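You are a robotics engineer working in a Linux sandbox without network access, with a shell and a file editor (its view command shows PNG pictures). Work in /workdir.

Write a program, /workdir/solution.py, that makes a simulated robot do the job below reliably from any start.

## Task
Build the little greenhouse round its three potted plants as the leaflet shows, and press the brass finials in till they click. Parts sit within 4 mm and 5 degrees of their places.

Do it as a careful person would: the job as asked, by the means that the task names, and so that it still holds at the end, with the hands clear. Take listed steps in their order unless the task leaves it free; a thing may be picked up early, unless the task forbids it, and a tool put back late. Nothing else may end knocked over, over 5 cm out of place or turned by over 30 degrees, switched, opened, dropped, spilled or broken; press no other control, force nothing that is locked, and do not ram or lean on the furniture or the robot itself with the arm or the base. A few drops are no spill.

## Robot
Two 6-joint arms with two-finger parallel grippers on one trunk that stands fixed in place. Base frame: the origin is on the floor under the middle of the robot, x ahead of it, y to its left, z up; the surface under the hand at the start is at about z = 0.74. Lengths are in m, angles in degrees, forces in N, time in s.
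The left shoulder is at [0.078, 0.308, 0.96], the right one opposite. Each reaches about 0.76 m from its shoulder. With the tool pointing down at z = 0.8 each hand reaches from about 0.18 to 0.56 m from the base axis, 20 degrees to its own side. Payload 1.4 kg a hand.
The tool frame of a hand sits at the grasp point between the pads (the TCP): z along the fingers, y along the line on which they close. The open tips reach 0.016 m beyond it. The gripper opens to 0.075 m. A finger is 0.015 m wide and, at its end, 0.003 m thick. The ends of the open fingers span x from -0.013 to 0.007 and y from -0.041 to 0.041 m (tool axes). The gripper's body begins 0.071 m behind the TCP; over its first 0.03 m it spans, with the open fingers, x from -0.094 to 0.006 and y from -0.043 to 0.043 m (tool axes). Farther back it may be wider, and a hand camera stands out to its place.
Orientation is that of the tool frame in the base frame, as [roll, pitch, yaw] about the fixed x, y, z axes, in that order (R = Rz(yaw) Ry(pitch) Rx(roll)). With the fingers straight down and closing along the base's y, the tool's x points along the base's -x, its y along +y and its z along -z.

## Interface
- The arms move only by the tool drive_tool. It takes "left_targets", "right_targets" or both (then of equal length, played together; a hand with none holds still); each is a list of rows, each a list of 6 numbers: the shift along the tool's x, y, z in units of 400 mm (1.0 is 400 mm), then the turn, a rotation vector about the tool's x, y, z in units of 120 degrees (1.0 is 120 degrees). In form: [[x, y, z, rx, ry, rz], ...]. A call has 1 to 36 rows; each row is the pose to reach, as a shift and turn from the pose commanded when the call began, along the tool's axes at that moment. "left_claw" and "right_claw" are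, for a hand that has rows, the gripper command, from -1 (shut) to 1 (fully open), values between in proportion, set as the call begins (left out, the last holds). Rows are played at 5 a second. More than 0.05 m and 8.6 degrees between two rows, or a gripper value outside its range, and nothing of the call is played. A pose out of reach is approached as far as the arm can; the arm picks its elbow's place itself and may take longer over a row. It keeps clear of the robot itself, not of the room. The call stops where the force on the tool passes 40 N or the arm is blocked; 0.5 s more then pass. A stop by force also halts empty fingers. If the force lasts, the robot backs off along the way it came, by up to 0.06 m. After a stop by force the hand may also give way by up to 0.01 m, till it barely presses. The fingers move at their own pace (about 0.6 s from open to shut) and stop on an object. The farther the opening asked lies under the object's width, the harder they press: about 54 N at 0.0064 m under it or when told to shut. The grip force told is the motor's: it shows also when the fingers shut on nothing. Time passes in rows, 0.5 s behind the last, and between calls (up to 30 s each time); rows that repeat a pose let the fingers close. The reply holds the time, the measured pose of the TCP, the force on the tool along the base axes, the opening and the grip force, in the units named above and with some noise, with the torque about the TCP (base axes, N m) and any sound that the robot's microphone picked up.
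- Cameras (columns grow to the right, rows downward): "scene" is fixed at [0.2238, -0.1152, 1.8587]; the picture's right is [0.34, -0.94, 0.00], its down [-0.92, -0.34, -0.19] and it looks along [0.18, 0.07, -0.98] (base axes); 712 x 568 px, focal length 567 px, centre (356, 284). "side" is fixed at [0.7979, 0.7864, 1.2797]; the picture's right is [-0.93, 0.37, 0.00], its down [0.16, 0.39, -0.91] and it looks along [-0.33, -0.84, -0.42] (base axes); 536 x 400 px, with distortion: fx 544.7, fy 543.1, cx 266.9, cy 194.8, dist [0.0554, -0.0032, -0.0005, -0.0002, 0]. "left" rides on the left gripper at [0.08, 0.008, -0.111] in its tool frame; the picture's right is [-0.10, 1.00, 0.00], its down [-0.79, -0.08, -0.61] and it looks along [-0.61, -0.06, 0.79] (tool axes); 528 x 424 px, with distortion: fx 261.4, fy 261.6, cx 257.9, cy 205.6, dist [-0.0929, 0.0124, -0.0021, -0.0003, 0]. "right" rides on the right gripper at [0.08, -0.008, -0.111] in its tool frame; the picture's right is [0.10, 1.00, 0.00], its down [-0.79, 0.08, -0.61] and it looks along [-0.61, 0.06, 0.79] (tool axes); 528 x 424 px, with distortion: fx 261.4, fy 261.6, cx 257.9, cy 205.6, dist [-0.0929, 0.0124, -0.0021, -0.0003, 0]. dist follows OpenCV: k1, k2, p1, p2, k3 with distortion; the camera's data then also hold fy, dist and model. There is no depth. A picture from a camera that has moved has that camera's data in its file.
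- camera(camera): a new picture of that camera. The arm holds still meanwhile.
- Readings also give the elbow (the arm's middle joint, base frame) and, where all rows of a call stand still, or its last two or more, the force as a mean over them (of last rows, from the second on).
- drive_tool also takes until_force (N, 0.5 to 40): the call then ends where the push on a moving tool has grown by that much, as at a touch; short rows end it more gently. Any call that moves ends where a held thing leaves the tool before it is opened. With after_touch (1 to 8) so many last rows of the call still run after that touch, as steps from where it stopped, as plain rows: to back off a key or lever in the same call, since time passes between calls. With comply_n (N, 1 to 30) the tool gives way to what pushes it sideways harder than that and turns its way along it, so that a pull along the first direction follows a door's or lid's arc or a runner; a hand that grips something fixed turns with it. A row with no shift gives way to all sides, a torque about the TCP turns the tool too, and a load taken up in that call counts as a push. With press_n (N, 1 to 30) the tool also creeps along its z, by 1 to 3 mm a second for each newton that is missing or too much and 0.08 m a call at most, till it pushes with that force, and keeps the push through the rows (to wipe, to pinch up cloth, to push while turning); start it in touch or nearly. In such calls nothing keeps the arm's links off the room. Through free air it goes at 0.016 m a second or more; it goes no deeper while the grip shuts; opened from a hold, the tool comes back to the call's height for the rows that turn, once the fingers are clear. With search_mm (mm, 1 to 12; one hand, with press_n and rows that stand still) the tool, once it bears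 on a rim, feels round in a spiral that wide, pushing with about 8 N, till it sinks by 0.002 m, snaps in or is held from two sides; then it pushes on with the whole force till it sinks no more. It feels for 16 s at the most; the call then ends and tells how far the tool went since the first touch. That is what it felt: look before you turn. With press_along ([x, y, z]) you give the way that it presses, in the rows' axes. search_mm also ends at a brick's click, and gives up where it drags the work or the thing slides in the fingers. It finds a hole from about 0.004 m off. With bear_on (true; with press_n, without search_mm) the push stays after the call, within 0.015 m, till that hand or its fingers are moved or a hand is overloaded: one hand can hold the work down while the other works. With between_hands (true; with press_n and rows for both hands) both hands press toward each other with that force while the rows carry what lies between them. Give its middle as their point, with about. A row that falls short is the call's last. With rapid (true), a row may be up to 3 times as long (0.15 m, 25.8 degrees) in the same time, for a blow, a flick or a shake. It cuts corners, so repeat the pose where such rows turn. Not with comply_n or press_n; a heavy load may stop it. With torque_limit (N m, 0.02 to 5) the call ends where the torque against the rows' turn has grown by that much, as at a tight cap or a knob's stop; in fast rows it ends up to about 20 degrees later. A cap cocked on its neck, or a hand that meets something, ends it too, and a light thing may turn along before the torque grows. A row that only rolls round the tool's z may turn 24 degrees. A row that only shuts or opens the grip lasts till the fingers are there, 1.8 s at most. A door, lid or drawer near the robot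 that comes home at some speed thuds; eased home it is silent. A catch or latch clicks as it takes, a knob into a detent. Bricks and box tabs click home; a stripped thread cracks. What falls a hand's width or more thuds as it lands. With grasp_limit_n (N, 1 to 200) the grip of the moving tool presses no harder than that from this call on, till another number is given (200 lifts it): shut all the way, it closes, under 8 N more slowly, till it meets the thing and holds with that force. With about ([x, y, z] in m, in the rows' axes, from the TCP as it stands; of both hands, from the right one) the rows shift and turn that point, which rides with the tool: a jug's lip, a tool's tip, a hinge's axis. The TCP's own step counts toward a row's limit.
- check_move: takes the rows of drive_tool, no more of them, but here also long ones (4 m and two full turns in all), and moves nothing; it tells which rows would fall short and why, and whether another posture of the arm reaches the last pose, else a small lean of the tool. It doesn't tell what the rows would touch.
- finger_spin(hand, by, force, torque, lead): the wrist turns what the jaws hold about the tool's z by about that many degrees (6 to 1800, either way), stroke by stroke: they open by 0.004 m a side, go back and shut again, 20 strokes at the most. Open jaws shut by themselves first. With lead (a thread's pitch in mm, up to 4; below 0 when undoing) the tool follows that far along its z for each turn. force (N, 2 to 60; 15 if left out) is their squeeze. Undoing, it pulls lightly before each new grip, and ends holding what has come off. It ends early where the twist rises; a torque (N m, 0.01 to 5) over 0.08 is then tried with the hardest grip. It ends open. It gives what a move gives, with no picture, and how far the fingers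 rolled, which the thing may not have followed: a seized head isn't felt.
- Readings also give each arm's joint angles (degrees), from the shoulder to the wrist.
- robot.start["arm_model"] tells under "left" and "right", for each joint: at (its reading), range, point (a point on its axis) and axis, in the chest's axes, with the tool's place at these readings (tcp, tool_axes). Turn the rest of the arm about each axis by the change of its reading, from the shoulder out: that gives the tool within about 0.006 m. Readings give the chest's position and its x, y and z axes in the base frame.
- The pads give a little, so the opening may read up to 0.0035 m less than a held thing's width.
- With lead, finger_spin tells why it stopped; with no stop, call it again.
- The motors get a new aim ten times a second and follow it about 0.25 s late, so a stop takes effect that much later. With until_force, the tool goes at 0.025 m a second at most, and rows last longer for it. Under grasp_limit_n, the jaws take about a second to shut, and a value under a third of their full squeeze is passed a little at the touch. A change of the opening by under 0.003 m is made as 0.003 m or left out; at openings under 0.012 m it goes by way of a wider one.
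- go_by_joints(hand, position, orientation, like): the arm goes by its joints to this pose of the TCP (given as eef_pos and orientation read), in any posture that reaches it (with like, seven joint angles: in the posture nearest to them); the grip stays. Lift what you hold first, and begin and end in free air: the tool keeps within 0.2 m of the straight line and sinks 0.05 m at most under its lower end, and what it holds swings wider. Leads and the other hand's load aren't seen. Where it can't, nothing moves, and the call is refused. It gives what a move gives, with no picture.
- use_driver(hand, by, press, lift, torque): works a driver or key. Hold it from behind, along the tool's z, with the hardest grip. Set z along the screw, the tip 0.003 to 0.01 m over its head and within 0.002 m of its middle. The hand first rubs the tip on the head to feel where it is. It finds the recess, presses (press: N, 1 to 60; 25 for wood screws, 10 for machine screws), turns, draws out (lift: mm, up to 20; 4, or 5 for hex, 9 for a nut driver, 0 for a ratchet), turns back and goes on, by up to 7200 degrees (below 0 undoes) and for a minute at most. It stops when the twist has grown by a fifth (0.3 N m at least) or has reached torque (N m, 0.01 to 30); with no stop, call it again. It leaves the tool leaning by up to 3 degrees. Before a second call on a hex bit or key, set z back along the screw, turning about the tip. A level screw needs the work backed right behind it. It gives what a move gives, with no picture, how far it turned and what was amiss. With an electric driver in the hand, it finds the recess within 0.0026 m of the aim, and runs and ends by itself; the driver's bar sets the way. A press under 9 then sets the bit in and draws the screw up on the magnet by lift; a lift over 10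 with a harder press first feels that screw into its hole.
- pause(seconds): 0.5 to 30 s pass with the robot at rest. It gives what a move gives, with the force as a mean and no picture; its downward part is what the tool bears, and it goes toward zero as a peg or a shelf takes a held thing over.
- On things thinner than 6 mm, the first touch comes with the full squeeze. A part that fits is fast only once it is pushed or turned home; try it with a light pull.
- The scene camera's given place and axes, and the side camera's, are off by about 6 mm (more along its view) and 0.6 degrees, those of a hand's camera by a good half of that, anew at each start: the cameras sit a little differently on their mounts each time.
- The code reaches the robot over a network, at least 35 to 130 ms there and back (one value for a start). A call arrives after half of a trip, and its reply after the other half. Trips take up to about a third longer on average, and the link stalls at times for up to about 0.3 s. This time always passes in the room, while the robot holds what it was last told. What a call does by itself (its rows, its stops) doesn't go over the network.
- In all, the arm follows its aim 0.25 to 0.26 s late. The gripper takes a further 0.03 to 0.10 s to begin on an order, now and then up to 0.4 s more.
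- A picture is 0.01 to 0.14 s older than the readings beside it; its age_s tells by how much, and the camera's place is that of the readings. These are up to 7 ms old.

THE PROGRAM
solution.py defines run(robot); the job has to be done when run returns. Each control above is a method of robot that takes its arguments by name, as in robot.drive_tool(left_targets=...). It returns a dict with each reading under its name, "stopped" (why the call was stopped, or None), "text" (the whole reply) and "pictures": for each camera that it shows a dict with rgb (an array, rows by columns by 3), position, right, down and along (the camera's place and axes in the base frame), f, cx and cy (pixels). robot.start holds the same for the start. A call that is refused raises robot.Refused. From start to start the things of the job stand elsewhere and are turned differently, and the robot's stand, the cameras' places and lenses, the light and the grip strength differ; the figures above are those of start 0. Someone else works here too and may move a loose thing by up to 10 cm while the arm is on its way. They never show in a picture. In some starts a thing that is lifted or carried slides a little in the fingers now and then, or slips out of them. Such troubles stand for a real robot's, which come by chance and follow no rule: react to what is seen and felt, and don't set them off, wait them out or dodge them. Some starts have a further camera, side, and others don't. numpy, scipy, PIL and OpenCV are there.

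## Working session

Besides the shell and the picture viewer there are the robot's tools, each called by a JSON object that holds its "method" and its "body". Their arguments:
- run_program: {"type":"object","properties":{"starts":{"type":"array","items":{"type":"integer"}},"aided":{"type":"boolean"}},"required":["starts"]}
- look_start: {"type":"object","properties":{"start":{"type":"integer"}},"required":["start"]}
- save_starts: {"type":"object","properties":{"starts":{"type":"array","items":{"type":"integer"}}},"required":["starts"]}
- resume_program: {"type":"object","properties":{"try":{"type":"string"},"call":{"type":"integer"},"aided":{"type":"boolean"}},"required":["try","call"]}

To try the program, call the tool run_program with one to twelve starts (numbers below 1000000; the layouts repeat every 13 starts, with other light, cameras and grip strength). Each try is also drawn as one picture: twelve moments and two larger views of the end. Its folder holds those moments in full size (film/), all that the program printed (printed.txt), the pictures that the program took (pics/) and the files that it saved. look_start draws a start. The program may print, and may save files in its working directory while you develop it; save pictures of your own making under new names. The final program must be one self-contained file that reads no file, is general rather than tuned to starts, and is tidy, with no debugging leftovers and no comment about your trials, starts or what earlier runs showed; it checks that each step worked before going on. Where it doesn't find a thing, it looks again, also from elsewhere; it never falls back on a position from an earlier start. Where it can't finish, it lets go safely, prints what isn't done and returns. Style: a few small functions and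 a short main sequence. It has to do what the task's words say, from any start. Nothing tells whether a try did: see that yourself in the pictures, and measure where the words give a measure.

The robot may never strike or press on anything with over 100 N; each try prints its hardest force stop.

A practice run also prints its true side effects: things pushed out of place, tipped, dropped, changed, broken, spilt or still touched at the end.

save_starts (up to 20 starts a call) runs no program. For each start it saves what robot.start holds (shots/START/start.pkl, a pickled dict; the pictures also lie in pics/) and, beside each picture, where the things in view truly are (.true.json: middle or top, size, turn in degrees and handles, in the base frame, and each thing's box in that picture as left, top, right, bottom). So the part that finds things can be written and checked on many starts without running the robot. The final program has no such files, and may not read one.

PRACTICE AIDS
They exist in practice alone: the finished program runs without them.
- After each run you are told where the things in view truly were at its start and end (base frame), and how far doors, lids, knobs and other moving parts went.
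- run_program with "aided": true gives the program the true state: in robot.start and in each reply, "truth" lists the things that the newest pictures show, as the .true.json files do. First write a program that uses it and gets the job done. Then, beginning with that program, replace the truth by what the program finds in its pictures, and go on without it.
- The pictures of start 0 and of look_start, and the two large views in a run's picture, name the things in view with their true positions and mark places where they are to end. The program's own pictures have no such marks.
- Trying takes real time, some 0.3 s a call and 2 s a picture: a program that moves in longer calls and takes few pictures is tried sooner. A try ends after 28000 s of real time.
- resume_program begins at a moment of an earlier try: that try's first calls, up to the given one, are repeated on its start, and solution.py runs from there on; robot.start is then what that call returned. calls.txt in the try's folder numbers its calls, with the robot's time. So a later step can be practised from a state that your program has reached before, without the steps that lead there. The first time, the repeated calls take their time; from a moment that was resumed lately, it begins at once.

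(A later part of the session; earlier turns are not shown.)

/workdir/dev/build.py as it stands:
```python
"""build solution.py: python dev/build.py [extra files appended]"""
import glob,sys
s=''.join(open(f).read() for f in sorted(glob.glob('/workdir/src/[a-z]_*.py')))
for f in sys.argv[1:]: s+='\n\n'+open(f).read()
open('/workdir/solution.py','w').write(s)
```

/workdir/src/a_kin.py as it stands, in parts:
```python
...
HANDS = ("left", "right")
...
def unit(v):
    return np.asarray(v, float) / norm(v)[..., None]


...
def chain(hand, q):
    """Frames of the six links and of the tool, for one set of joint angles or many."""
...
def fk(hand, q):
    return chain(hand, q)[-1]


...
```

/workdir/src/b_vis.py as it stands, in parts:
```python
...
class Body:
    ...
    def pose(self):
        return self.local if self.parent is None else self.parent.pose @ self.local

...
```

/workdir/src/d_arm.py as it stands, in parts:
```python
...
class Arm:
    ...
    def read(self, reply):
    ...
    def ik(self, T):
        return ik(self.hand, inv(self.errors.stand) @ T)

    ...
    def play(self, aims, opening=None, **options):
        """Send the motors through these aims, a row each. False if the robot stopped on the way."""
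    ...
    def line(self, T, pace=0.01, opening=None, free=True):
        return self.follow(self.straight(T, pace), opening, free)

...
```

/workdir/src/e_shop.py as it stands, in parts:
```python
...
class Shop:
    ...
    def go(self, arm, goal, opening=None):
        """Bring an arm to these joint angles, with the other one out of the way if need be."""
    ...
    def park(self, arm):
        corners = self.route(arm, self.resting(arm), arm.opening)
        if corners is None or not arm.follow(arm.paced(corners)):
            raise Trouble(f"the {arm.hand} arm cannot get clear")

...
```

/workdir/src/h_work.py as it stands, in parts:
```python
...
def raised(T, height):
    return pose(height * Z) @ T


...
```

```bash
cd /workdir && cat dev/j1.py; python dev/j1.py 015_start1 left 223 262 2>&1 | cut -c1-200
```

```text
exec(open('/workdir/dev/off.py').read())
def joints(run,hand):
    L=pickle.load(open(f'runs/{run}/log.pkl','rb'));T=None;out=[]
    for n,name,k,r in L:
        q=np.radians(np.delete(r[hand+'_joint angles'],2)-JOINT_ZERO)*JOINT_SIGNS[hand]
        J=jacobian(hand,q)[:3];q=q+J.T@np.linalg.solve(J@J.T+.012*np.eye(3),r[hand+'_eef_pos']-fk(hand,q)[:3,3])
        rows=None
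        if name=='go_by_joints' and k['hand']==hand: T=pose(k['position'],Rotation.from_euler('xyz',k['orientation'],degrees=True).as_matrix())
        if hand+'_targets' in k:
            TT=T@nudge(np.array(k[hand+'_targets'])*np.repeat([.4,np.radians(120)],3));T=TT[-1];rows=np.degrees(ik(hand,TT))
        if T is not None: out.append((n,rows,np.degrees(ik(hand,T)),np.degrees(q),r))
    return out
if __name__=='__main__' and len(sys.argv)>3:
    O=joints(sys.argv[1],sys.argv[2])
    for a,b in zip(O,O[1:]):
        if int(sys.argv[3])<=b[0]<=int(sys.argv[4]): print(b[0],0 if b[1] is None else len(b[1]),'daim',b[2]-a[2],'dq',b[3]-a[3],'slack',b[2]-b[3])
Traceback (most recent call last):
  File "/workdir/dev/j1.py", line 14, in <module>
    O=joints(sys.argv[1],sys.argv[2])
  File "/workdir/dev/j1.py", line 10, in joints
    TT=T@nudge(np.array(k[hand+'_targets'])*np.repeat([.4,np.radians(120)],3));T=TT[-1];rows=np.degrees(ik(hand,TT))
       ~^~~~~~~~~~~~~~~~~~~~~~~~~~~~~~~~~~~~~~~~~~~~~~~~~~~~~~~~~~~~~~~~~~~~~~
ValueError: matmul: Input operand 0 does not have enough dimensions (has 0, gufunc core with signature (n?,k),(k,m?)->(n?,m?) requires 1)
```

View /workdir/runs/015_start1/film.png

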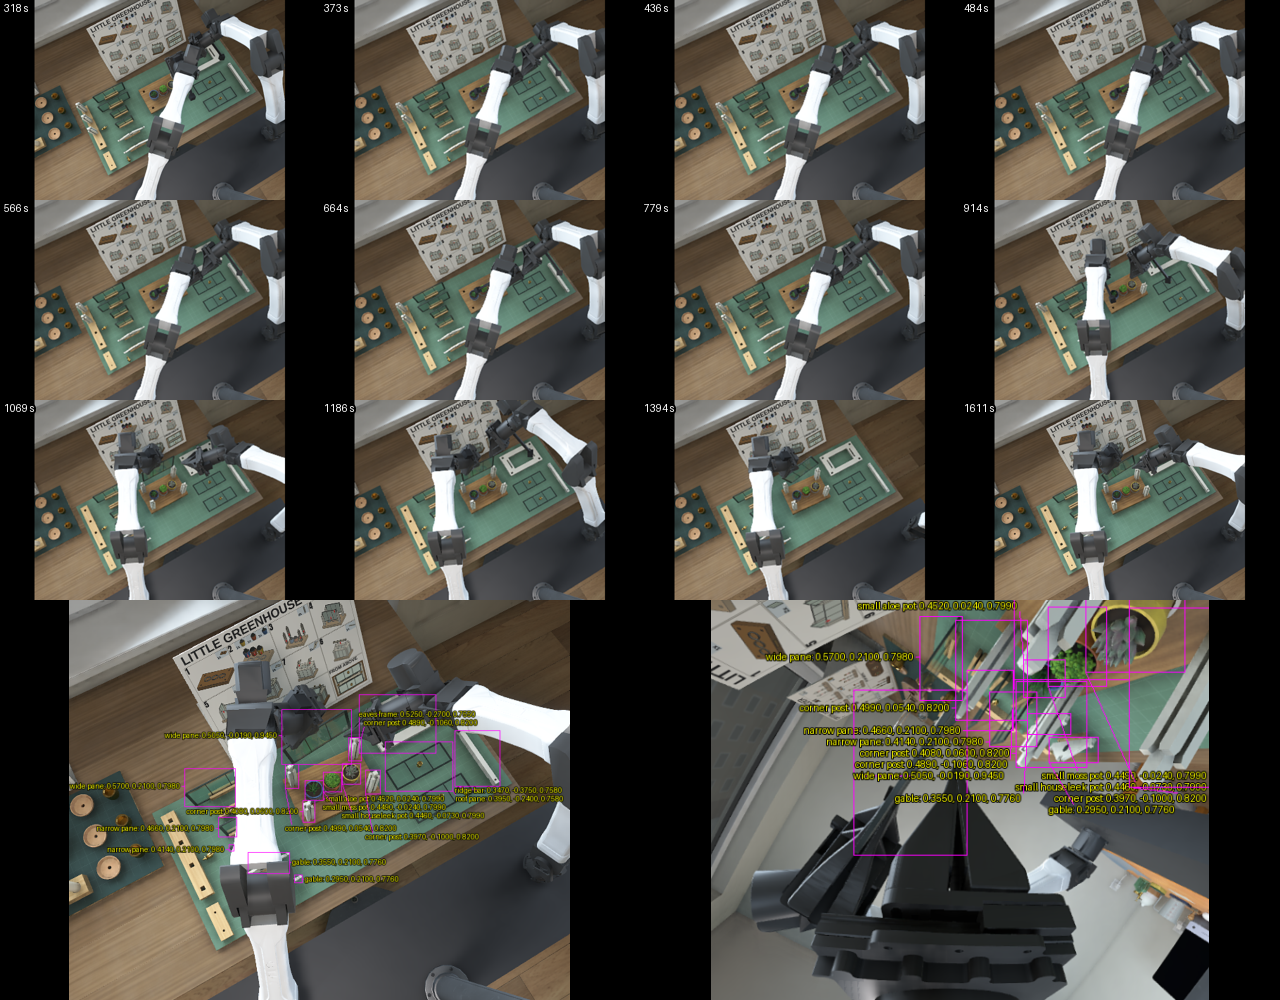

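```bash
cd /workdir && python - <<'EOF'
p='dev/j1.py'; s=open(p).read()
s=s.replace("T=None;out=[]","T=None;out=[]\n    import glob\n    st=sorted(glob.glob(f'runs/{run}/step*.pkl'))\n    if st and L[0][0]>5: T=fk(hand,pickle.load(open(st[0],'rb'))['arms'][HANDS.index(hand)][5])")
open(p,'w').write(s)
EOF
python dev/j1.py 015_start1 left 223 262 2>&1 | cut -c1-200; grep -n "=== 7" -A60 runs/015_start1/printed.txt | cut -c1-200 | grep -v settle | head -50
```

```text
225 2 daim [ 0.    1.43 -1.08  0.   -0.72  0.98] dq [-0.    1.29 -0.44 -0.04 -0.6   0.9 ] slack [-0.36  1.14 -1.12 -0.82 -0.91  0.93]
226 2 daim [-0.   -0.   -0.33 -0.    0.06 -2.32] dq [-0.01 -0.03  0.01 -0.77 -0.1  -0.3 ] slack [-0.35  1.16 -1.45 -0.05 -0.74 -1.08]
227 2 daim [-0.   -4.1   3.21  0.   -0.    0.07] dq [ 0.01 -0.15  0.03  0.1   0.   -0.2 ] slack [-0.36 -2.78  1.72 -0.15 -0.75 -0.81]
228 2 daim [ 0.   -0.25  0.15  0.    0.    2.22] dq [ 0.02 -0.85  1.38  0.01  0.    0.6 ] slack [-0.38 -2.18  0.49 -0.16 -0.75  0.81]
229 2 daim [ 0.    3.85 -2.62 -0.    0.    0.  ] dq [-0.04  0.45 -1.26  0.01 -0.01  0.1 ] slack [-0.35  1.22 -0.87 -0.18 -0.74  0.72]
230 2 daim [ 0.   -0.03  2.31  0.   -0.   -0.  ] dq [ 0.    0.04  1.46 -0.22 -0.    0.  ] slack [-0.35  1.15 -0.02  0.04 -0.74  0.71]
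231 2 daim [-0.   -3.88 -1.63 -0.    0.    0.  ] dq [-0.01 -0.16 -0.67  0.01 -0.   -0.  ] slack [-0.34 -2.56 -0.98  0.03 -0.74  0.72]
232 2 daim [ 0.   -0.12 -0.   -0.    0.    0.  ] dq [-0.02 -0.04 -0.06 -0.04 -0.01  0.  ] slack [-0.32 -2.64 -0.92  0.07 -0.73  0.71]
233 2 daim [ 1.13  0.07  0.    0.   -0.   -2.21] dq [ 0.36 -0.08 -0.14  0.06  0.02 -0.7 ] slack [ 0.44 -2.49 -0.78  0.01 -0.75 -0.79]
234 2 daim [-0.01  0.   -0.   -0.    0.    1.97] dq [ 0.04 -0.01 -0.73 -0.03 -0.02  0.2 ] slack [ 0.39 -2.47 -0.05  0.04 -0.74  0.97]
237 2 daim [ 0.   -0.    1.5   0.    0.    0.39] dq [ 0.   -0.56  1.46  0.05  0.    0.29] slack [ 0.39 -1.91 -0.01 -0.01 -0.74  1.07]
238 2 daim [-0.    3.93 -1.85 -0.    0.   -0.06] dq [ 0.01  0.24 -0.14 -0.01  0.    0.  ] slack [ 0.37  1.78 -1.71  0.   -0.74  1.01]
239 2 daim [ 0.    0.33 -0.31 -0.    0.    0.  ] dq [-0.01  0.11 -0.01 -0.02 -0.    0.  ] slack [ 0.39  1.99 -2.01  0.03 -0.74  1.01]
240 2 daim [-0.    0.26 -0.29 -0.    0.    0.  ] dq [ 0.01  0.53 -0.35  0.04  0.01 -0.  ] slack [ 0.37  1.72 -1.95 -0.01 -0.74  1.01]
241 2 daim [ 0.    0.   -0.25 -0.    0.   -0.  ] dq [ 0.01  0.8  -1.83 -0.03  0.    0.  ] slack [ 0.36  0.92 -0.38  0.02 -0.75  1.01]
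242 2 daim [-0.   -4.51  2.3   0.   -0.   -0.  ] dq [ 0.04 -0.42  0.41  0.23 -0.09 -0.  ] slack [ 0.32 -3.16  1.51 -0.21 -0.66  1.01]
243 2 daim [ 0.   -0.11 -0.13  0.   -0.   -0.  ] dq [-0.01 -0.18 -0.01  0.27 -0.    0.  ] slack [ 0.33 -3.09  1.4  -0.48 -0.66  1.  ]
244 2 daim [ 0.    0.09 -0.07  0.   -0.   -0.  ] dq [ 0.01 -0.02 -0.01 -0.    0.    0.  ] slack [ 0.32 -2.98  1.35 -0.48 -0.66  1.  ]
245 2 daim [ 0.   -0.    0.28  0.   -0.   -0.  ] dq [-0.02 -0.26  0.02 -0.01 -0.    0.  ] slack [ 0.34 -2.73  1.61 -0.47 -0.65  1.  ]
246 3 daim [ 0.    4.91  0.29  0.   -0.   -0.  ] dq [-0.01  0.3   1.71 -0.28  0.1  -0.  ] slack [ 0.35  1.88  0.19 -0.19 -0.75  1.01]
249 2 daim [ 0.   -0.05 -2.71 -0.   -0.   -2.4 ] dq [ 0.04  0.84 -2.22  0.02 -0.09 -0.6 ] slack [ 0.31  0.99 -0.31 -0.2  -0.66 -0.8 ]
250 2 daim [-0.   -5.06  2.72  0.   -0.   -0.  ] dq [ 0.03 -2.19  1.87 -0.14 -0.02 -0.2 ] slack [ 0.28 -1.87  0.54 -0.06 -0.64 -0.6 ]
251 2 daim [-1.11  4.37  0.    0.    0.    2.78] dq [-0.43  0.35  1.29 -0.25 -0.01  1.1 ] slack [-0.4   2.15 -0.75  0.18 -0.63  1.08]
252 2 daim [ 1.16  0.14 -1.44 -0.    0.   -0.03] dq [ 0.39  0.76 -0.6   0.03  0.03  0.2 ] slack [ 0.37  1.54 -1.58  0.15 -0.66  0.85]
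253 2 daim [-0.   -4.6  -0.39 -0.   -0.   -2.42] dq [ 0.04 -2.13  0.01 -0.04 -0.02 -0.8 ] slack [ 0.33 -0.93 -1.98  0.19 -0.64 -0.77]
254 2 daim [ 0.    4.44 -0.25  0.   -0.   -0.  ] dq [-0.03  2.28 -1.48  0.04  0.02 -0.3 ] slack [ 0.37  1.23 -0.75  0.14 -0.66 -0.47]
255 2 daim [ 0.   -4.08  2.56  0.    0.    1.93] dq [ 0.03 -0.19  0.02  0.13 -0.02  0.39] slack [ 0.33 -2.66  1.78  0.02 -0.64  1.07]
256 2 daim [ 0.   -0.07  0.05  0.   -0.   -0.06] dq [ 0.   -0.01 -0.    0.   -0.   -0.  ] slack [ 0.33 -2.72  1.83  0.01 -0.64  1.01]
257 2 daim [ 0.   -0.12  0.33  0.   -0.   -0.  ] dq [ 0.02 -0.01  0.18 -0.01  0.01  0.  ] slack [ 0.32 -2.82  1.99  0.03 -0.64  1.01]
258 2 daim [ 0.   -0.13  0.35  0.   -0.   -0.  ] dq [-0.01 -0.72  1.69 -0.01 -0.   -0.  ] slack [ 0.33 -2.23  0.65  0.04 -0.64  1.01]
261 2 daim [-0.    4.36 -3.46 -0.    0.    0.  ] dq [ 0.    0.15  0.02 -0.21  0.    0.  ] slack [ 0.33  1.99 -2.83  0.24 -0.64  1.01]
262 2 daim [ 0.    0.15  0.04 -0.    0.    0.  ] dq [ 0.02  0.42 -1.06 -0.03  0.    0.  ] slack [ 0.31  1.72 -1.73  0.27 -0.65  1.01]
153:[731] === 7 wide t=1016 real=534
154-[731] take ('wide', 'left', 'at', array([ 57.7, 225.5,   0.3]), 'tilt', np.float64(53.0), 'skew', np.int64(0), array([ 0. ,  6.3, 92.9]))
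155-[733]   look l [ 1.6  3.   0.1 -0.2 -0.4  0.3] wide 0.81 [ 0.7 -0.1 -0.2 -0.1  0.9 -1.6] sd [0.5 0.5 0.5 0.4 0.3 0.3]
156-[735]   look l [ 0.4  0.3  0.3  0.2  0.  -0.1] wide 0.48 [-0.4  0.4  0.4  0.  -1.   1.4] sd [0.3 0.5 0.5 0.4 0.3 0.2]
157-[737]   look l [-0.1  0.6 -0.2 -0.1  0.1  0.1] wide 0.78 [ 0.   0.1  0.   0.1 -0.1  0.1] sd [0.3 0.5 0.5 0.4 0.3 0.2]
159-[740] set_in_place ('left', 'opening', 2.1, 'tilt', np.float64(53.0), 'drop', np.float64(0.0))
160-[744]   look l [ 1.2  1.9 -0.5  0.3 -0.1  0.3] r [ 0.6  0.3  0.6  0.1  0.1 -0. ] wide 0.55 [ 0.1 -0.1 -0.1 -0.3 -0.1 -0.1] sd [0.2 1.5 0.9 0.7 0.2 0.2]
162-[756]   look l [ 0.1  0.   0.2 -0.  -0.   0. ] r [-0.1  0.1 -0.2  0.   0.1  0. ] wide 0.45 [-0.  -0.2 -0.1  0.   0.   0. ] sd [0.2 1.3 0.7 0.6 0.2 0.2]
164-[768]   look l [ 0.1  0.6 -0.1 -0.   0.1  0.1] r [ 0.  -0.1  0.2 -0.  -0.  -0. ] wide 0.54 [-0.  -0.3  0.   0.   0.   0.1] sd [0.2 1.2 0.7 0.6 0.2 0.2]
166-[780]   look l [-0.2  0.1 -0.2  0.   0.1 -0. ] r [ 0.   0.1  0.2  0.  -0.1  0. ] wide 0.46 [ 0.  -0.3  0.1 -0.1  0.   0. ] sd [0.2 1.1 0.6 0.5 0.2 0.2]
168-[791]   dip 14.0 [ 0.7  0.  16.2] F [ 0.1 -0.9 -1.8]
169-[792]   dip 34.4 [-4.3  2.1 39.6] F [ 5.4 -2.6 -0.1]
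170-[793]   sink True 1 [[-3.7, 0.0, 4.8], [-3.1, 0.0, 4.8]] F [2.2 0.3 0.7]
171-[798]   sink False 5 [[-9.2, 5.8, -4.1], [-9.6, 5.8, 0.3]] F [ 4.2 -0.6  2.2]
172-[800]   look l [ 0.8  1.2  0.3 -0.  -0.1  0.1] r [ 0.7 -0.1  0.6  0.  -0.1  0. ] wide 0.52 [ 0.   0.5 -0.3  0.2 -0.1  0.1] sd [0.2 1.  0.6 0.5 0.2 0.2]
173-Trying again: the wide does not go in.
174-[801] set_in_place ('left', 'opening', 2.1, 'tilt', np.float64(53.0), 'drop', np.float64(0.0))
175-[806]   look l [ 0.5  1.7 -0.5  0.2  0.1  0.2] r [-1.3  0.1  0.4 -0.1 -0.   0.1] wide 0.54 [-0.1  3.7 -0.2  3.2 -0.1 -0.1] sd [0.2 0.8 0.6 0.4 0.3 0.2]
177-[818]   look l [ 0.6  1.4 -0.6  0.1  0.   0.1] r [-0.4 -0.6  0.  -0.   0.2 -0.1] wide 0.55 [-0.   0.6  0.2  0.2  0.1 -0.2] sd [0.2 0.6 0.3 0.3 0.2 0.2]
179-[830]   look l [-1.  -1.1  0.8 -0.1  0.  -0.2] r [-0.6  0.4  0.3  0.   0.   0.1] wide 0.58 [ 0.1  0.2 -0.   0.2  0.  -0.1] sd [0.2 0.5 0.3 0.3 0.2 0.2]
181-[842]   look l [ 0.  0. -0.  0.  0. -0.] r [ 0.2 -0.1  0.1 -0.  -0.1 -0. ] wide 0.60 [-0.   0.   0.1 -0.1  0.1 -0.2] sd [0.2 0.5 0.3 0.3 0.2 0.2]
183-[853]   dip 12.7 [0.  1.9 3.6] F [ 2.1 -2.3 -2.8]
184-[854]   dip 19.8 [-0.7  4.   9.4] F [ 4.1 -2.8 -1.3]
185-[856]   sink True 2 [[1.4, -4.3, 14.4], [2.2, -4.2, 8.8]] F [ 2.7 -2.   0.9]
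186-[861]   sink False 5 [[-6.0, 2.8, -7.4], [-5.0, 2.9, -2.3]] F [ 1.  -1.   1.1]
187-[863]   look l [-0.1  3.3  0.   0.2  0.2  0.4] r [-0.9  1.3  0.1  0.   0.1  0.1] wide 0.62 [ 0.  -0.1  0.  -0.   0.2  0.2] sd [0.3 0.5 0.3 0.3 0.3 0.3]
188-Trying again: the wide does not go in.
189-[864] set_in_place ('left', 'opening', 2.1, 'tilt', np.float64(56.0), 'drop', np.float64(0.0))
190-[869]   look l [ 1.3  0.9 -1.  -0.   0.   0.2] r [ 0.2 -1.  -0.1  0.  -0.   0.1] wide 0.50 [ 0.1 -1.6 -0.1  0.7 -0.1  0.7] sd [0.3 0.8 0.4 0.3 0.3 0.2]
192-[881]   look l [ 1.5  1.9 -0.3  0.   0.   0.3] r [-0.3 -0.4 -1.1 -0.1  0.1  0. ] wide 0.46 [-0.1  0.4 -0.1 -0.1 -0.2  0.4] sd [0.2 0.7 0.3 0.3 0.2 0.2]
194-[893]   look l [ 0.9  1.   0.1  0.  -0.1  0.1] r [-0.2  0.  -0.3  0.1  0.   0.1] wide 0.51 [-0.   0.4  0.  -0.1 -0.  -0. ] sd [0.2 0.6 0.3 0.3 0.2 0.2]
196-[905]   look l [ 0.3  0.3 -0.2  0.   0.   0. ] r [ 0.1 -0.4 -0.4 -0.   0.  -0. ] wide 0.51 [ 0.1  0.2 -0.  -0.1 -0.   0. ] sd [0.2 0.5 0.3 0.3 0.2 0.2]
198-[916]   dip 7.9 [-0.1  0.1  0.7] F [8.7 3.6 0.6]
199-[917]   dip 11.3 [0.1 0.2 0.5] F [ 7.2  2.9 -0.4]
200-[918]   sink True 1 [[-1.2, -5.1, 5.2], [-0.1, -5.1, 4.0]] F [3.  4.1 1.7]
201-[923]   sink False 5 [[-7.5, 16.3, -7.4], [-12.6, 16.9, 5.0]] F [ 5.3 -1.9  2.2]
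202-[925]   look l [ 0.5 -0.1  0.2  0.  -0.1  0.1] r [-0.   0.5  0.6  0.1 -0.1  0.1] wide 0.17 [0. 0. 0. 0. 0. 0.] sd [0.2 0.5 0.3 0.3 0.2 0.2]
203-Trying again: the wide does not go in.
204-[926] set_in_place ('left', 'opening', 2.1, 'tilt', np.float64(56.0), 'drop', np.float64(0.0))
205-[931]   look l [ 0.6  1.2 -0.8  0.   0.1  0.1] r [-0.8  1.4  1.1  0.1 -0.   0.2] wide 0.32 [0. 0. 0. 0. 0. 0.] sd [1.5 1.6 1.5 2.5 2.5 2.5]
206-[933]   look l [ 0.1  0.1 -0.1 -0.   0.   0. ] r [ 0.1  0.1  0.   0.  -0.   0. ] wide 0.31 [0. 0. 0. 0. 0. 0.] sd [1.5 1.6 1.5 2.5 2.5 2.5]
207-Trying again: the wide does not show in the hand.
208-[933] set_in_place ('left', 'opening', 2.1, 'tilt', np.float64(56.0), 'drop', np.float64(0.0))
209-[938]   look l [ 0.2  0.1 -0.2 -0.   0.1  0. ] r [-0.4  0.6  0.5  0.  -0.   0.1] wide 0.17 [0. 0. 0. 0. 0. 0.] sd [2.1 2.2 2.1 3.5 3.5 3.5]
210-[940]   look l [ 0.  -0.1  0.  -0.  -0.  -0. ] r [ 0.   0.1 -0.  -0.  -0.   0. ] wide 0.18 [0. 0. 0. 0. 0. 0.] sd [2.1 2.2 2.1 3.5 3.5 3.5]
211-Trying again: the wide does not show in the hand.
212-[940] set_in_place ('left', 'opening', 2.1, 'tilt', np.float64(56.0), 'drop', np.float64(0.0))
213-[945]   look l [-0.2 -0.2  0.2 -0.  -0.  -0. ] r [-0.5  2.3 -0.8 -0.   0.   0.2] wide 0.30 [0. 0. 0. 0. 0. 0.] sd [2.6 2.7 2.6 4.3 4.3 4.3]
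```

```bash
cd /workdir && cat > dev/x4.py <<'EOF'
arm,other=shop.arms
arm.line(raised(arm.body.pose,0.05)); shop.park(other)
q=np.radians([-30,55,-62,50,10,0]); shop.go(arm,q); arm.play([q]*3)
def show(tag): print(tag,np.degrees(arm.reading-arm.aim)[1:4].round(2).tolist(),end=' | ')
show('start');print()
for j,a in ((5,3),(0,1),(5,0.5),(0,0.1)):
    for i in range(10):
        arm.play([q+np.radians(a)*np.eye(6)[j]*(0,1,0,-1)[(i+1)%4]]*2);show(f'j{j}')
    print()
arm.play([q]*2)
T=fk('left',q);d=unit(T[:3,3]-chain('left',q)[1][:3,3]);d=unit(chain('left',q)[3][:3,3]-chain('left',q)[1][:3,3])
for i in list(range(1,21))+list(range(19,-1,-1)):
    arm.play([ik('left',pose(-0.0002*i*d)@T)]*2);print(i,np.degrees(arm.aim-q)[1:4].round(1),np.degrees(arm.reading-q)[1:4].round(1),end=' | ' if i%4 else '\n')
print(robot.check_move(left_targets=[[0,0,-0.01,0,0,0]])['text'])
EOF
echo '{"resume":"/workdir/runs/010_start1/step04_206.pkl","extra":"/workdir/dev/x4.py"}' > dev/cfg.json; python dev/build.py dev/harness.py
```

```text
(no output)
```

{"method": "resume_program", "body": {"try": "010_start1", "call": 206}}

```text
start 1: the program ran to its end; ended at 411 s after 86 calls; force stops 0; side effects: none; picture: runs/016_start1/film.png
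truly, at the start (base frame, m): small aloe pot middle [0.343, -0.107, 0.778], turned -30.0 degrees; small moss pot middle [0.261, 0.081, 0.778], turned -154.0 degrees; small houseleek pot middle [0.302, -0.008, 0.778], turned 85.0 degrees; corner post middle [0.56, 0.35, 0.816], turned -90.0 degrees; corner post middle [0.5, 0.35, 0.816], turned -90.0 degrees; corner post middle [0.44, 0.35, 0.816], turned -90.0 degrees; corner post middle [0.38, 0.35, 0.816], turned -90.0 degrees; wide pane middle [0.57, 0.21, 0.798], turned -90.0 degrees; narrow pane middle [0.466, 0.21, 0.798], turned -90.0 degrees; wide pane middle [0.518, 0.21, 0.798], turned -90.0 degrees; narrow pane middle [0.414, 0.21, 0.798], turned -90.0 degrees; eaves frame middle [0.525, -0.27, 0.755], turned -90.0 degrees; ridge bar middle [0.347, -0.375, 0.758], turned 0.0 degrees; gable middle [0.355, 0.21, 0.776], turned -90.0 degrees; roof pane middle [0.395, -0.24, 0.758], turned -90.0 degrees; gable middle [0.295, 0.21, 0.776], turned -90.0 degrees
truly, at the end (base frame, m): small aloe pot middle [0.459, 0.035, 0.799], turned -44.0 degrees; small moss pot middle [0.462, -0.016, 0.799], turned -31.0 degrees; small houseleek pot middle [0.461, -0.061, 0.799], turned 98.0 degrees; corner post middle [0.56, 0.35, 0.816], turned -90.0 degrees; corner post middle [0.5, 0.35, 0.816], turned -90.0 degrees; corner post middle [0.44, 0.35, 0.816], turned -90.0 degrees; corner post middle [0.506, -0.095, 0.82], turned 179.0 degrees; wide pane middle [0.57, 0.21, 0.798], turned -90.0 degrees; narrow pane middle [0.466, 0.21, 0.798], turned -90.0 degrees; wide pane middle [0.518, 0.21, 0.798], turned -90.0 degrees; narrow pane middle [0.414, 0.21, 0.798], turned -90.0 degrees; eaves frame middle [0.525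, -0.27, 0.755], turned -90.0 degrees; ridge bar middle [0.347, -0.375, 0.758], turned 0.0 degrees; gable middle [0.355, 0.21, 0.776], turned -90.0 degrees; roof pane middle [0.395, -0.24, 0.758], turned -90.0 degrees; gable middle [0.295, 0.21, 0.776], turned -90.0 degrees
 [-0.33, -0.28, 0.15] | j5 [-0.36, -0.52, 0.21] | j5 [-0.34, -0.63, 0.29] | j5 [-0.33, -0.62, 0.3] | j5 [0.79, -3.74, 1.65] | j5 [0.78, -2.22, 1.28] | j5 [0.68, -1.68, 1.15] | j5 [0.63, -0.72, 0.72] | j5 [0.73, -0.92, 0.65] | j5 [0.71, -0.78, 0.62] | 
j0 [0.73, -0.87, 0.72] | j0 [0.72, -0.8, 0.69] | j0 [0.69, -0.79, 0.62] | j0 [0.74, -0.9, 0.67] | j0 [0.76, -1.8, 0.72] | j0 [0.68, -0.81, 0.6] | j0 [0.64, -0.74, 0.58] | j0 [0.74, -0.89, 0.59] | j0 [0.8, -1.92, 0.67] | j0 [0.68, -1.22, 0.88] | 
j5 [0.7, -1.1, 0.89] | j5 [0.7, -1.1, 0.9] | j5 [0.71, -1.1, 0.89] | j5 [0.7, -1.1, 0.9] | j5 [0.69, -1.11, 0.89] | j5 [0.74, -1.17, 0.92] | j5 [0.78, -2.15, 0.94] | j5 [0.81, -2.21, 0.97] | j5 [0.7, -1.59, 0.92] | j5 [0.7, -1.58, 0.94] | 
j0 [0.7, -1.57, 0.94] | j0 [0.68, -1.5, 0.91] | j0 [0.72, -1.56, 0.95] | j0 [0.68, -1.5, 0.91] | j0 [0.68, -1.5, 0.92] | j0 [0.69, -1.49, 0.92] | j0 [0.77, -2.92, 1.3] | j0 [0.76, -2.91, 1.31] | j0 [0.72, -2.47, 1.23] | j0 [0.67, -1.61, 1.21] | 
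1 [-0.2  0.4 -0.2] [ 0.7 -1.6  1.2] | 2 [-0.3  0.7 -0.4] [ 0.7 -1.6  1.2] | 3 [-0.5  1.  -0.5] [ 0.7 -1.6  1.2] | 4 [-0.7  1.4 -0.7] [ 0.7 -1.6  1.2]
5 [-0.8  1.7 -0.9] [ 0.7 -0.2  0.8] | 6 [-1.  2. -1.] [ 0.6 -0.2  0.8] | 7 [-1.1  2.3 -1.2] [0.6 0.2 0.5] | 8 [-1.3  2.6 -1.3] [0.6 0.3 0.5]
9 [-1.4  2.9 -1.5] [0.6 0.3 0.5] | 10 [-1.6  3.2 -1.6] [0.6 0.3 0.5] | 11 [-1.7  3.5 -1.8] [0.6 0.3 0.5] | 12 [-1.9  3.8 -1.9] [0.5 0.7 0.2]
13 [-2.   4.1 -2.1] [ 0.5  1.5 -0.1] | 14 [-2.1  4.4 -2.2] [ 0.3  2.9 -0.8] | 15 [-2.3  4.6 -2.4] [ 0.3  2.9 -0.9] | 16 [-2.4  4.9 -2.5] [ 0.3  2.9 -0.9]
17 [-2.5  5.2 -2.6] [ 0.3  2.9 -0.9] | 18 [-2.6  5.4 -2.8] [ 0.2  3.  -0.9] | 19 [-2.8  5.7 -2.9] [ 0.2  3.  -0.9] | 20 [-2.9  5.9 -3. ] [-0.2  4.  -1.5]
19 [-2.8  5.7 -2.9] [-0.4  4.3 -1.6] | 18 [-2.6  5.4 -2.8] [-0.4  4.3 -1.7] | 17 [-2.5  5.2 -2.6] [-0.4  4.4 -1.6] | 16 [-2.4  4.9 -2.5] [-0.4  4.4 -1.7]
15 [-2.3  4.6 -2.4] [-0.4  4.3 -1.7] | 14 [-2.1  4.4 -2.2] [-0.4  4.3 -1.6] | 13 [-2.   4.1 -2.1] [-0.4  4.3 -1.6] | 12 [-1.9  3.8 -1.9] [-0.4  4.1 -1.6]
11 [-1.7  3.5 -1.8] [-0.5  4.1 -1.6] | 10 [-1.6  3.2 -1.6] [-0.5  4.1 -1.6] | 9 [-1.4  2.9 -1.5] [-0.5  4.1 -1.6] | 8 [-1.3  2.6 -1.3] [-0.4  3.5 -1.6]
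7 [-1.1  2.3 -1.2] [-0.4  3.4 -1.6] | 6 [-1.  2. -1.] [-0.5  3.4 -1.6] | 5 [-0.8  1.7 -0.9] [-0.4  2.3 -1.4] | 4 [-0.7  1.4 -0.7] [-0.4  2.3 -1.4]
3 [-0.5  1.  -0.5] [-0.4  2.2 -1.3] | 2 [-0.3  0.7 -0.4] [-0.4  2.2 -1.3] | 1 [-0.2  0.4 -0.2] [-0.4  2.2 -1.3] | 0 [ 0. -0.  0.] [-0.3 -0.2 -0.1]
every row is in reach
```

```bash
cd /workdir && head -12 runs/016_start1/printed.txt
```

```text
start [-0.36, -0.11, 0.12] | 
j5 [-0.33, -0.28, 0.15] | j5 [-0.36, -0.52, 0.21] | j5 [-0.34, -0.63, 0.29] | j5 [-0.33, -0.62, 0.3] | j5 [0.79, -3.74, 1.65] | j5 [0.78, -2.22, 1.28] | j5 [0.68, -1.68, 1.15] | j5 [0.63, -0.72, 0.72] | j5 [0.73, -0.92, 0.65] | j5 [0.71, -0.78, 0.62] | 
j0 [0.73, -0.87, 0.72] | j0 [0.72, -0.8, 0.69] | j0 [0.69, -0.79, 0.62] | j0 [0.74, -0.9, 0.67] | j0 [0.76, -1.8, 0.72] | j0 [0.68, -0.81, 0.6] | j0 [0.64, -0.74, 0.58] | j0 [0.74, -0.89, 0.59] | j0 [0.8, -1.92, 0.67] | j0 [0.68, -1.22, 0.88] | 
j5 [0.7, -1.1, 0.89] | j5 [0.7, -1.1, 0.9] | j5 [0.71, -1.1, 0.89] | j5 [0.7, -1.1, 0.9] | j5 [0.69, -1.11, 0.89] | j5 [0.74, -1.17, 0.92] | j5 [0.78, -2.15, 0.94] | j5 [0.81, -2.21, 0.97] | j5 [0.7, -1.59, 0.92] | j5 [0.7, -1.58, 0.94] | 
j0 [0.7, -1.57, 0.94] | j0 [0.68, -1.5, 0.91] | j0 [0.72, -1.56, 0.95] | j0 [0.68, -1.5, 0.91] | j0 [0.68, -1.5, 0.92] | j0 [0.69, -1.49, 0.92] | j0 [0.77, -2.92, 1.3] | j0 [0.76, -2.91, 1.31] | j0 [0.72, -2.47, 1.23] | j0 [0.67, -1.61, 1.21] | 
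1 [-0.2  0.4 -0.2] [ 0.7 -1.6  1.2] | 2 [-0.3  0.7 -0.4] [ 0.7 -1.6  1.2] | 3 [-0.5  1.  -0.5] [ 0.7 -1.6  1.2] | 4 [-0.7  1.4 -0.7] [ 0.7 -1.6  1.2]
5 [-0.8  1.7 -0.9] [ 0.7 -0.2  0.8] | 6 [-1.  2. -1.] [ 0.6 -0.2  0.8] | 7 [-1.1  2.3 -1.2] [0.6 0.2 0.5] | 8 [-1.3  2.6 -1.3] [0.6 0.3 0.5]
9 [-1.4  2.9 -1.5] [0.6 0.3 0.5] | 10 [-1.6  3.2 -1.6] [0.6 0.3 0.5] | 11 [-1.7  3.5 -1.8] [0.6 0.3 0.5] | 12 [-1.9  3.8 -1.9] [0.5 0.7 0.2]
13 [-2.   4.1 -2.1] [ 0.5  1.5 -0.1] | 14 [-2.1  4.4 -2.2] [ 0.3  2.9 -0.8] | 15 [-2.3  4.6 -2.4] [ 0.3  2.9 -0.9] | 16 [-2.4  4.9 -2.5] [ 0.3  2.9 -0.9]
17 [-2.5  5.2 -2.6] [ 0.3  2.9 -0.9] | 18 [-2.6  5.4 -2.8] [ 0.2  3.  -0.9] | 19 [-2.8  5.7 -2.9] [ 0.2  3.  -0.9] | 20 [-2.9  5.9 -3. ] [-0.2  4.  -1.5]
19 [-2.8  5.7 -2.9] [-0.4  4.3 -1.6] | 18 [-2.6  5.4 -2.8] [-0.4  4.3 -1.7] | 17 [-2.5  5.2 -2.6] [-0.4  4.4 -1.6] | 16 [-2.4  4.9 -2.5] [-0.4  4.4 -1.7]
15 [-2.3  4.6 -2.4] [-0.4  4.3 -1.7] | 14 [-2.1  4.4 -2.2] [-0.4  4.3 -1.6] | 13 [-2.   4.1 -2.1] [-0.4  4.3 -1.6] | 12 [-1.9  3.8 -1.9] [-0.4  4.1 -1.6]
```

```bash
cd /workdir && python dev/j1.py 015_start1 left 677 722 2>&1 | cut -c1-200
```

```text
677 2 daim [-0.43  1.7  -3.87  0.12  0.    1.17] dq [-0.48  1.43 -1.47 -0.29  0.01  1.2 ] slack [-0.34  1.23 -1.21 -0.57 -0.74  0.82]
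678 2 daim [-0.   -3.57  3.1  -0.   -0.   -0.  ] dq [ 0.02 -0.14 -0.    0.12  0.01  0.1 ] slack [-0.36 -2.2   1.89 -0.69 -0.75  0.72]
679 2 daim [-0.   -0.25  0.22  0.   -0.   -0.  ] dq [-0.01 -0.42  0.95 -0.1  -0.   -0.  ] slack [-0.35 -2.03  1.16 -0.59 -0.74  0.72]
680 2 daim [ 0.    0.02  0.22 -0.   -0.   -0.  ] dq [-0.01 -0.05  0.46 -0.   -0.01 -0.  ] slack [-0.33 -1.96  0.92 -0.59 -0.74  0.73]
681 2 daim [-0.   -0.   -0.    0.    0.    0.55] dq [-0.01 -0.07  0.02  0.   -0.01  0.1 ] slack [-0.32 -1.89  0.9  -0.59 -0.73  1.18]
682 2 daim [ 0.   -0.   -0.    0.    0.    0.28] dq [-0.01 -0.    0.    0.   -0.01  0.5 ] slack [-0.31 -1.88  0.9  -0.59 -0.73  0.96]
683 2 daim [ 1.18  0.   -0.    0.   -0.    0.  ] dq [ 0.34 -0.03 -0.    0.02  0.02  0.1 ] slack [ 0.54 -1.86  0.9  -0.61 -0.74  0.86]
684 2 daim [-0.02  0.    0.   -0.   -0.   -1.99] dq [ 0.01 -0.09  0.16 -0.15  0.   -0.39] slack [ 0.5  -1.77  0.74 -0.46 -0.75 -0.74]
685 2 daim [ 0.06 -0.    0.   -0.    0.   -0.  ] dq [ 0.05 -0.12 -0.04 -0.02 -0.02  0.  ] slack [ 0.5  -1.65  0.77 -0.44 -0.73 -0.74]
686 2 daim [ 0.    0.    0.   -0.   -0.   -0.25] dq [ 0.   -0.01  0.01  0.02  0.   -0.4 ] slack [ 0.5  -1.65  0.76 -0.45 -0.73 -0.58]
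689 2 daim [ 0.   -0.   -0.    0.    0.    2.19] dq [ 0.02 -0.02  0.01  0.02  0.01  0.4 ] slack [ 0.48 -1.63  0.75 -0.47 -0.74  1.21]
690 2 daim [ 0.   -0.   -0.    0.    0.    0.17] dq [ 0.01 -0.02  0.02 -0.02  0.01  0.4 ] slack [ 0.47 -1.61  0.73 -0.45 -0.74  0.98]
691 2 daim [ 0.    0.    0.   -0.   -0.   -1.98] dq [ 0.01 -0.02  0.01  0.02  0.   -0.3 ] slack [ 0.46 -1.59  0.72 -0.47 -0.75 -0.7 ]
692 2 daim [ 0.    3.26  0.   -0.   -0.    0.02] dq [-0.01  0.4   0.05 -0.05 -0.   -0.09] slack [ 0.47  1.27  0.66 -0.42 -0.74 -0.59]
693 2 daim [ 0.   -0.   -0.    0.    0.    1.93] dq [ 0.01  0.08  0.06 -0.03  0.    0.59] slack [ 0.46  1.19  0.6  -0.39 -0.75  0.75]
694 2 daim [-0.   -0.   -2.63  0.   -0.   -2.43] dq [ 0.01  0.01 -0.57  0.03  0.   -0.8 ] slack [ 0.45  1.18 -1.46 -0.42 -0.75 -0.88]
695 2 daim [ 0.    0.    0.   -0.   -0.   -0.58] dq [ 0.05  0.02 -0.54  0.05 -0.02 -0.39] slack [ 0.4   1.16 -0.92 -0.46 -0.73 -1.06]
696 2 daim [ 0.    0.    2.64 -0.   -0.    0.11] dq [-0.02 -0.04  1.37 -0.3  -0.01 -0.2 ] slack [ 0.42  1.19  0.35 -0.16 -0.72 -0.74]
697 2 daim [ 0.   -3.73 -0.    0.    0.    2.63] dq [ 0.   -0.62 -0.    0.01  0.    0.8 ] slack [ 0.42 -1.91  0.35 -0.17 -0.72  1.08]
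698 2 daim [-0.  -0.  -0.   0.   0.   0.2] dq [ 0.03 -0.25  0.02 -0.01  0.01  0.1 ] slack [ 0.38 -1.67  0.32 -0.17 -0.74  1.18]
701 2 daim [-1.25  3.49  0.   -0.    0.    0.4 ] dq [-0.44  0.39  0.01  0.01 -0.08  0.7 ] slack [-0.43  1.43  0.32 -0.18 -0.66  0.87]
702 2 daim [ 0.03  0.08  0.   -0.   -0.   -0.  ] dq [-0.03  0.    0.02  0.01 -0.01  0.1 ] slack [-0.37  1.51  0.3  -0.19 -0.65  0.78]
703 2 daim [-0.    0.07  0.   -0.   -0.   -0.  ] dq [-0.01  0.01  0.37 -0.14 -0.    0.  ] slack [-0.36  1.57 -0.07 -0.06 -0.65  0.77]
704 2 daim [ 1.28  0.14 -2.06  0.   -0.   -2.73] dq [ 0.36  0.27 -0.6   0.02 -0.02 -1.  ] slack [ 0.55  1.43 -1.53 -0.08 -0.63 -0.95]
705 2 daim [ 0.04  0.   -0.    0.    0.    0.05] dq [ 0.01  0.02 -0.09 -0.    0.    0.  ] slack [ 0.59  1.4  -1.44 -0.07 -0.63 -0.9 ]
706 2 daim [ 0.06  0.    0.   -0.   -0.   -0.36] dq [-0.01 -0.01 -0.01 -0.01  0.1  -0.4 ] slack [ 0.65  1.41 -1.43 -0.07 -0.73 -0.87]
707 2 daim [-0.03  0.    0.   -0.   -0.   -0.02] dq [ 0.01  0.03 -0.04  0.    0.    0.  ] slack [ 0.61  1.38 -1.39 -0.07 -0.73 -0.88]
708 2 daim [ 0.    0.    0.   -0.   -0.   -0.12] dq [ 0.01  0.03 -0.05  0.03  0.   -0.3 ] slack [ 0.6   1.35 -1.34 -0.09 -0.74 -0.7 ]
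709 2 daim [ 0.   -0.   -0.    0.    0.    1.95] dq [ 0.1   0.01  0.01  0.01 -0.1   0.2 ] slack [ 0.5   1.34 -1.35 -0.1  -0.64  1.05]
710 2 daim [ 0.   -0.   -0.    0.    0.    0.06] dq [ 0.02  0.01 -0.01 -0.01  0.01  0.  ] slack [ 0.48  1.33 -1.34 -0.08 -0.64  1.11]
713 2 daim [-1.27  0.   -0.   -0.    0.   -0.04] dq [-0.39 -0.02 -0.03 -0.02  0.    0.2 ] slack [-0.4   1.36 -1.3  -0.06 -0.65  0.87]
714 2 daim [ 0.01  0.    0.   -0.   -0.   -2.2 ] dq [-0.02  0.07 -0.21  0.01 -0.01 -0.7 ] slack [-0.37  1.28 -1.1  -0.07 -0.64 -0.63]
715 2 daim [ 0.   -3.63  2.25 -0.    0.    2.45] dq [-0.05 -0.26  0.04  0.02  0.02  0.9 ] slack [-0.32 -2.09  1.11 -0.09 -0.66  0.93]
716 2 daim [ 0.    0.06  0.24 -0.   -0.   -0.  ] dq [-0.02 -0.21  0.49 -0.01 -0.01  0.1 ] slack [-0.3  -1.82  0.86 -0.09 -0.65  0.83]
717 2 daim [ 1.3 -0.  -0.   0.  -0.  -0. ] dq [ 0.54 -0.    0.03  0.03 -0.03 -0.01] slack [ 0.47 -1.82  0.83 -0.12 -0.62  0.84]
718 2 daim [-1.3 -0.   0.  -0.  -0.  -0. ] dq [-0.42 -0.04 -0.    0.02  0.03  0.  ] slack [-0.4  -1.78  0.83 -0.14 -0.65  0.83]
719 2 daim [ 0.01 -0.   -0.    0.    0.    0.26] dq [-0.05 -0.21  0.29 -0.06 -0.02  0.11] slack [-0.34 -1.57  0.55 -0.07 -0.63  0.98]
720 2 daim [ 0.    3.5  -2.47  0.    0.   -0.02] dq [-0.01  0.17 -0.02 -0.   -0.    0.2 ] slack [-0.33  1.76 -1.9  -0.07 -0.63  0.76]
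721 2 daim [ 0.    0.15 -0.17  0.    0.    0.  ] dq [-0.02  0.31 -0.52 -0.03 -0.01  0.  ] slack [-0.31  1.6  -1.55 -0.04 -0.62  0.76]
722 2 daim [ 1.27  0.    0.   -0.   -0.   -2.43] dq [ 0.65  0.28 -0.36  0.05  0.02 -0.7 ] slack [ 0.31  1.32 -1.19 -0.09 -0.64 -0.97]
```

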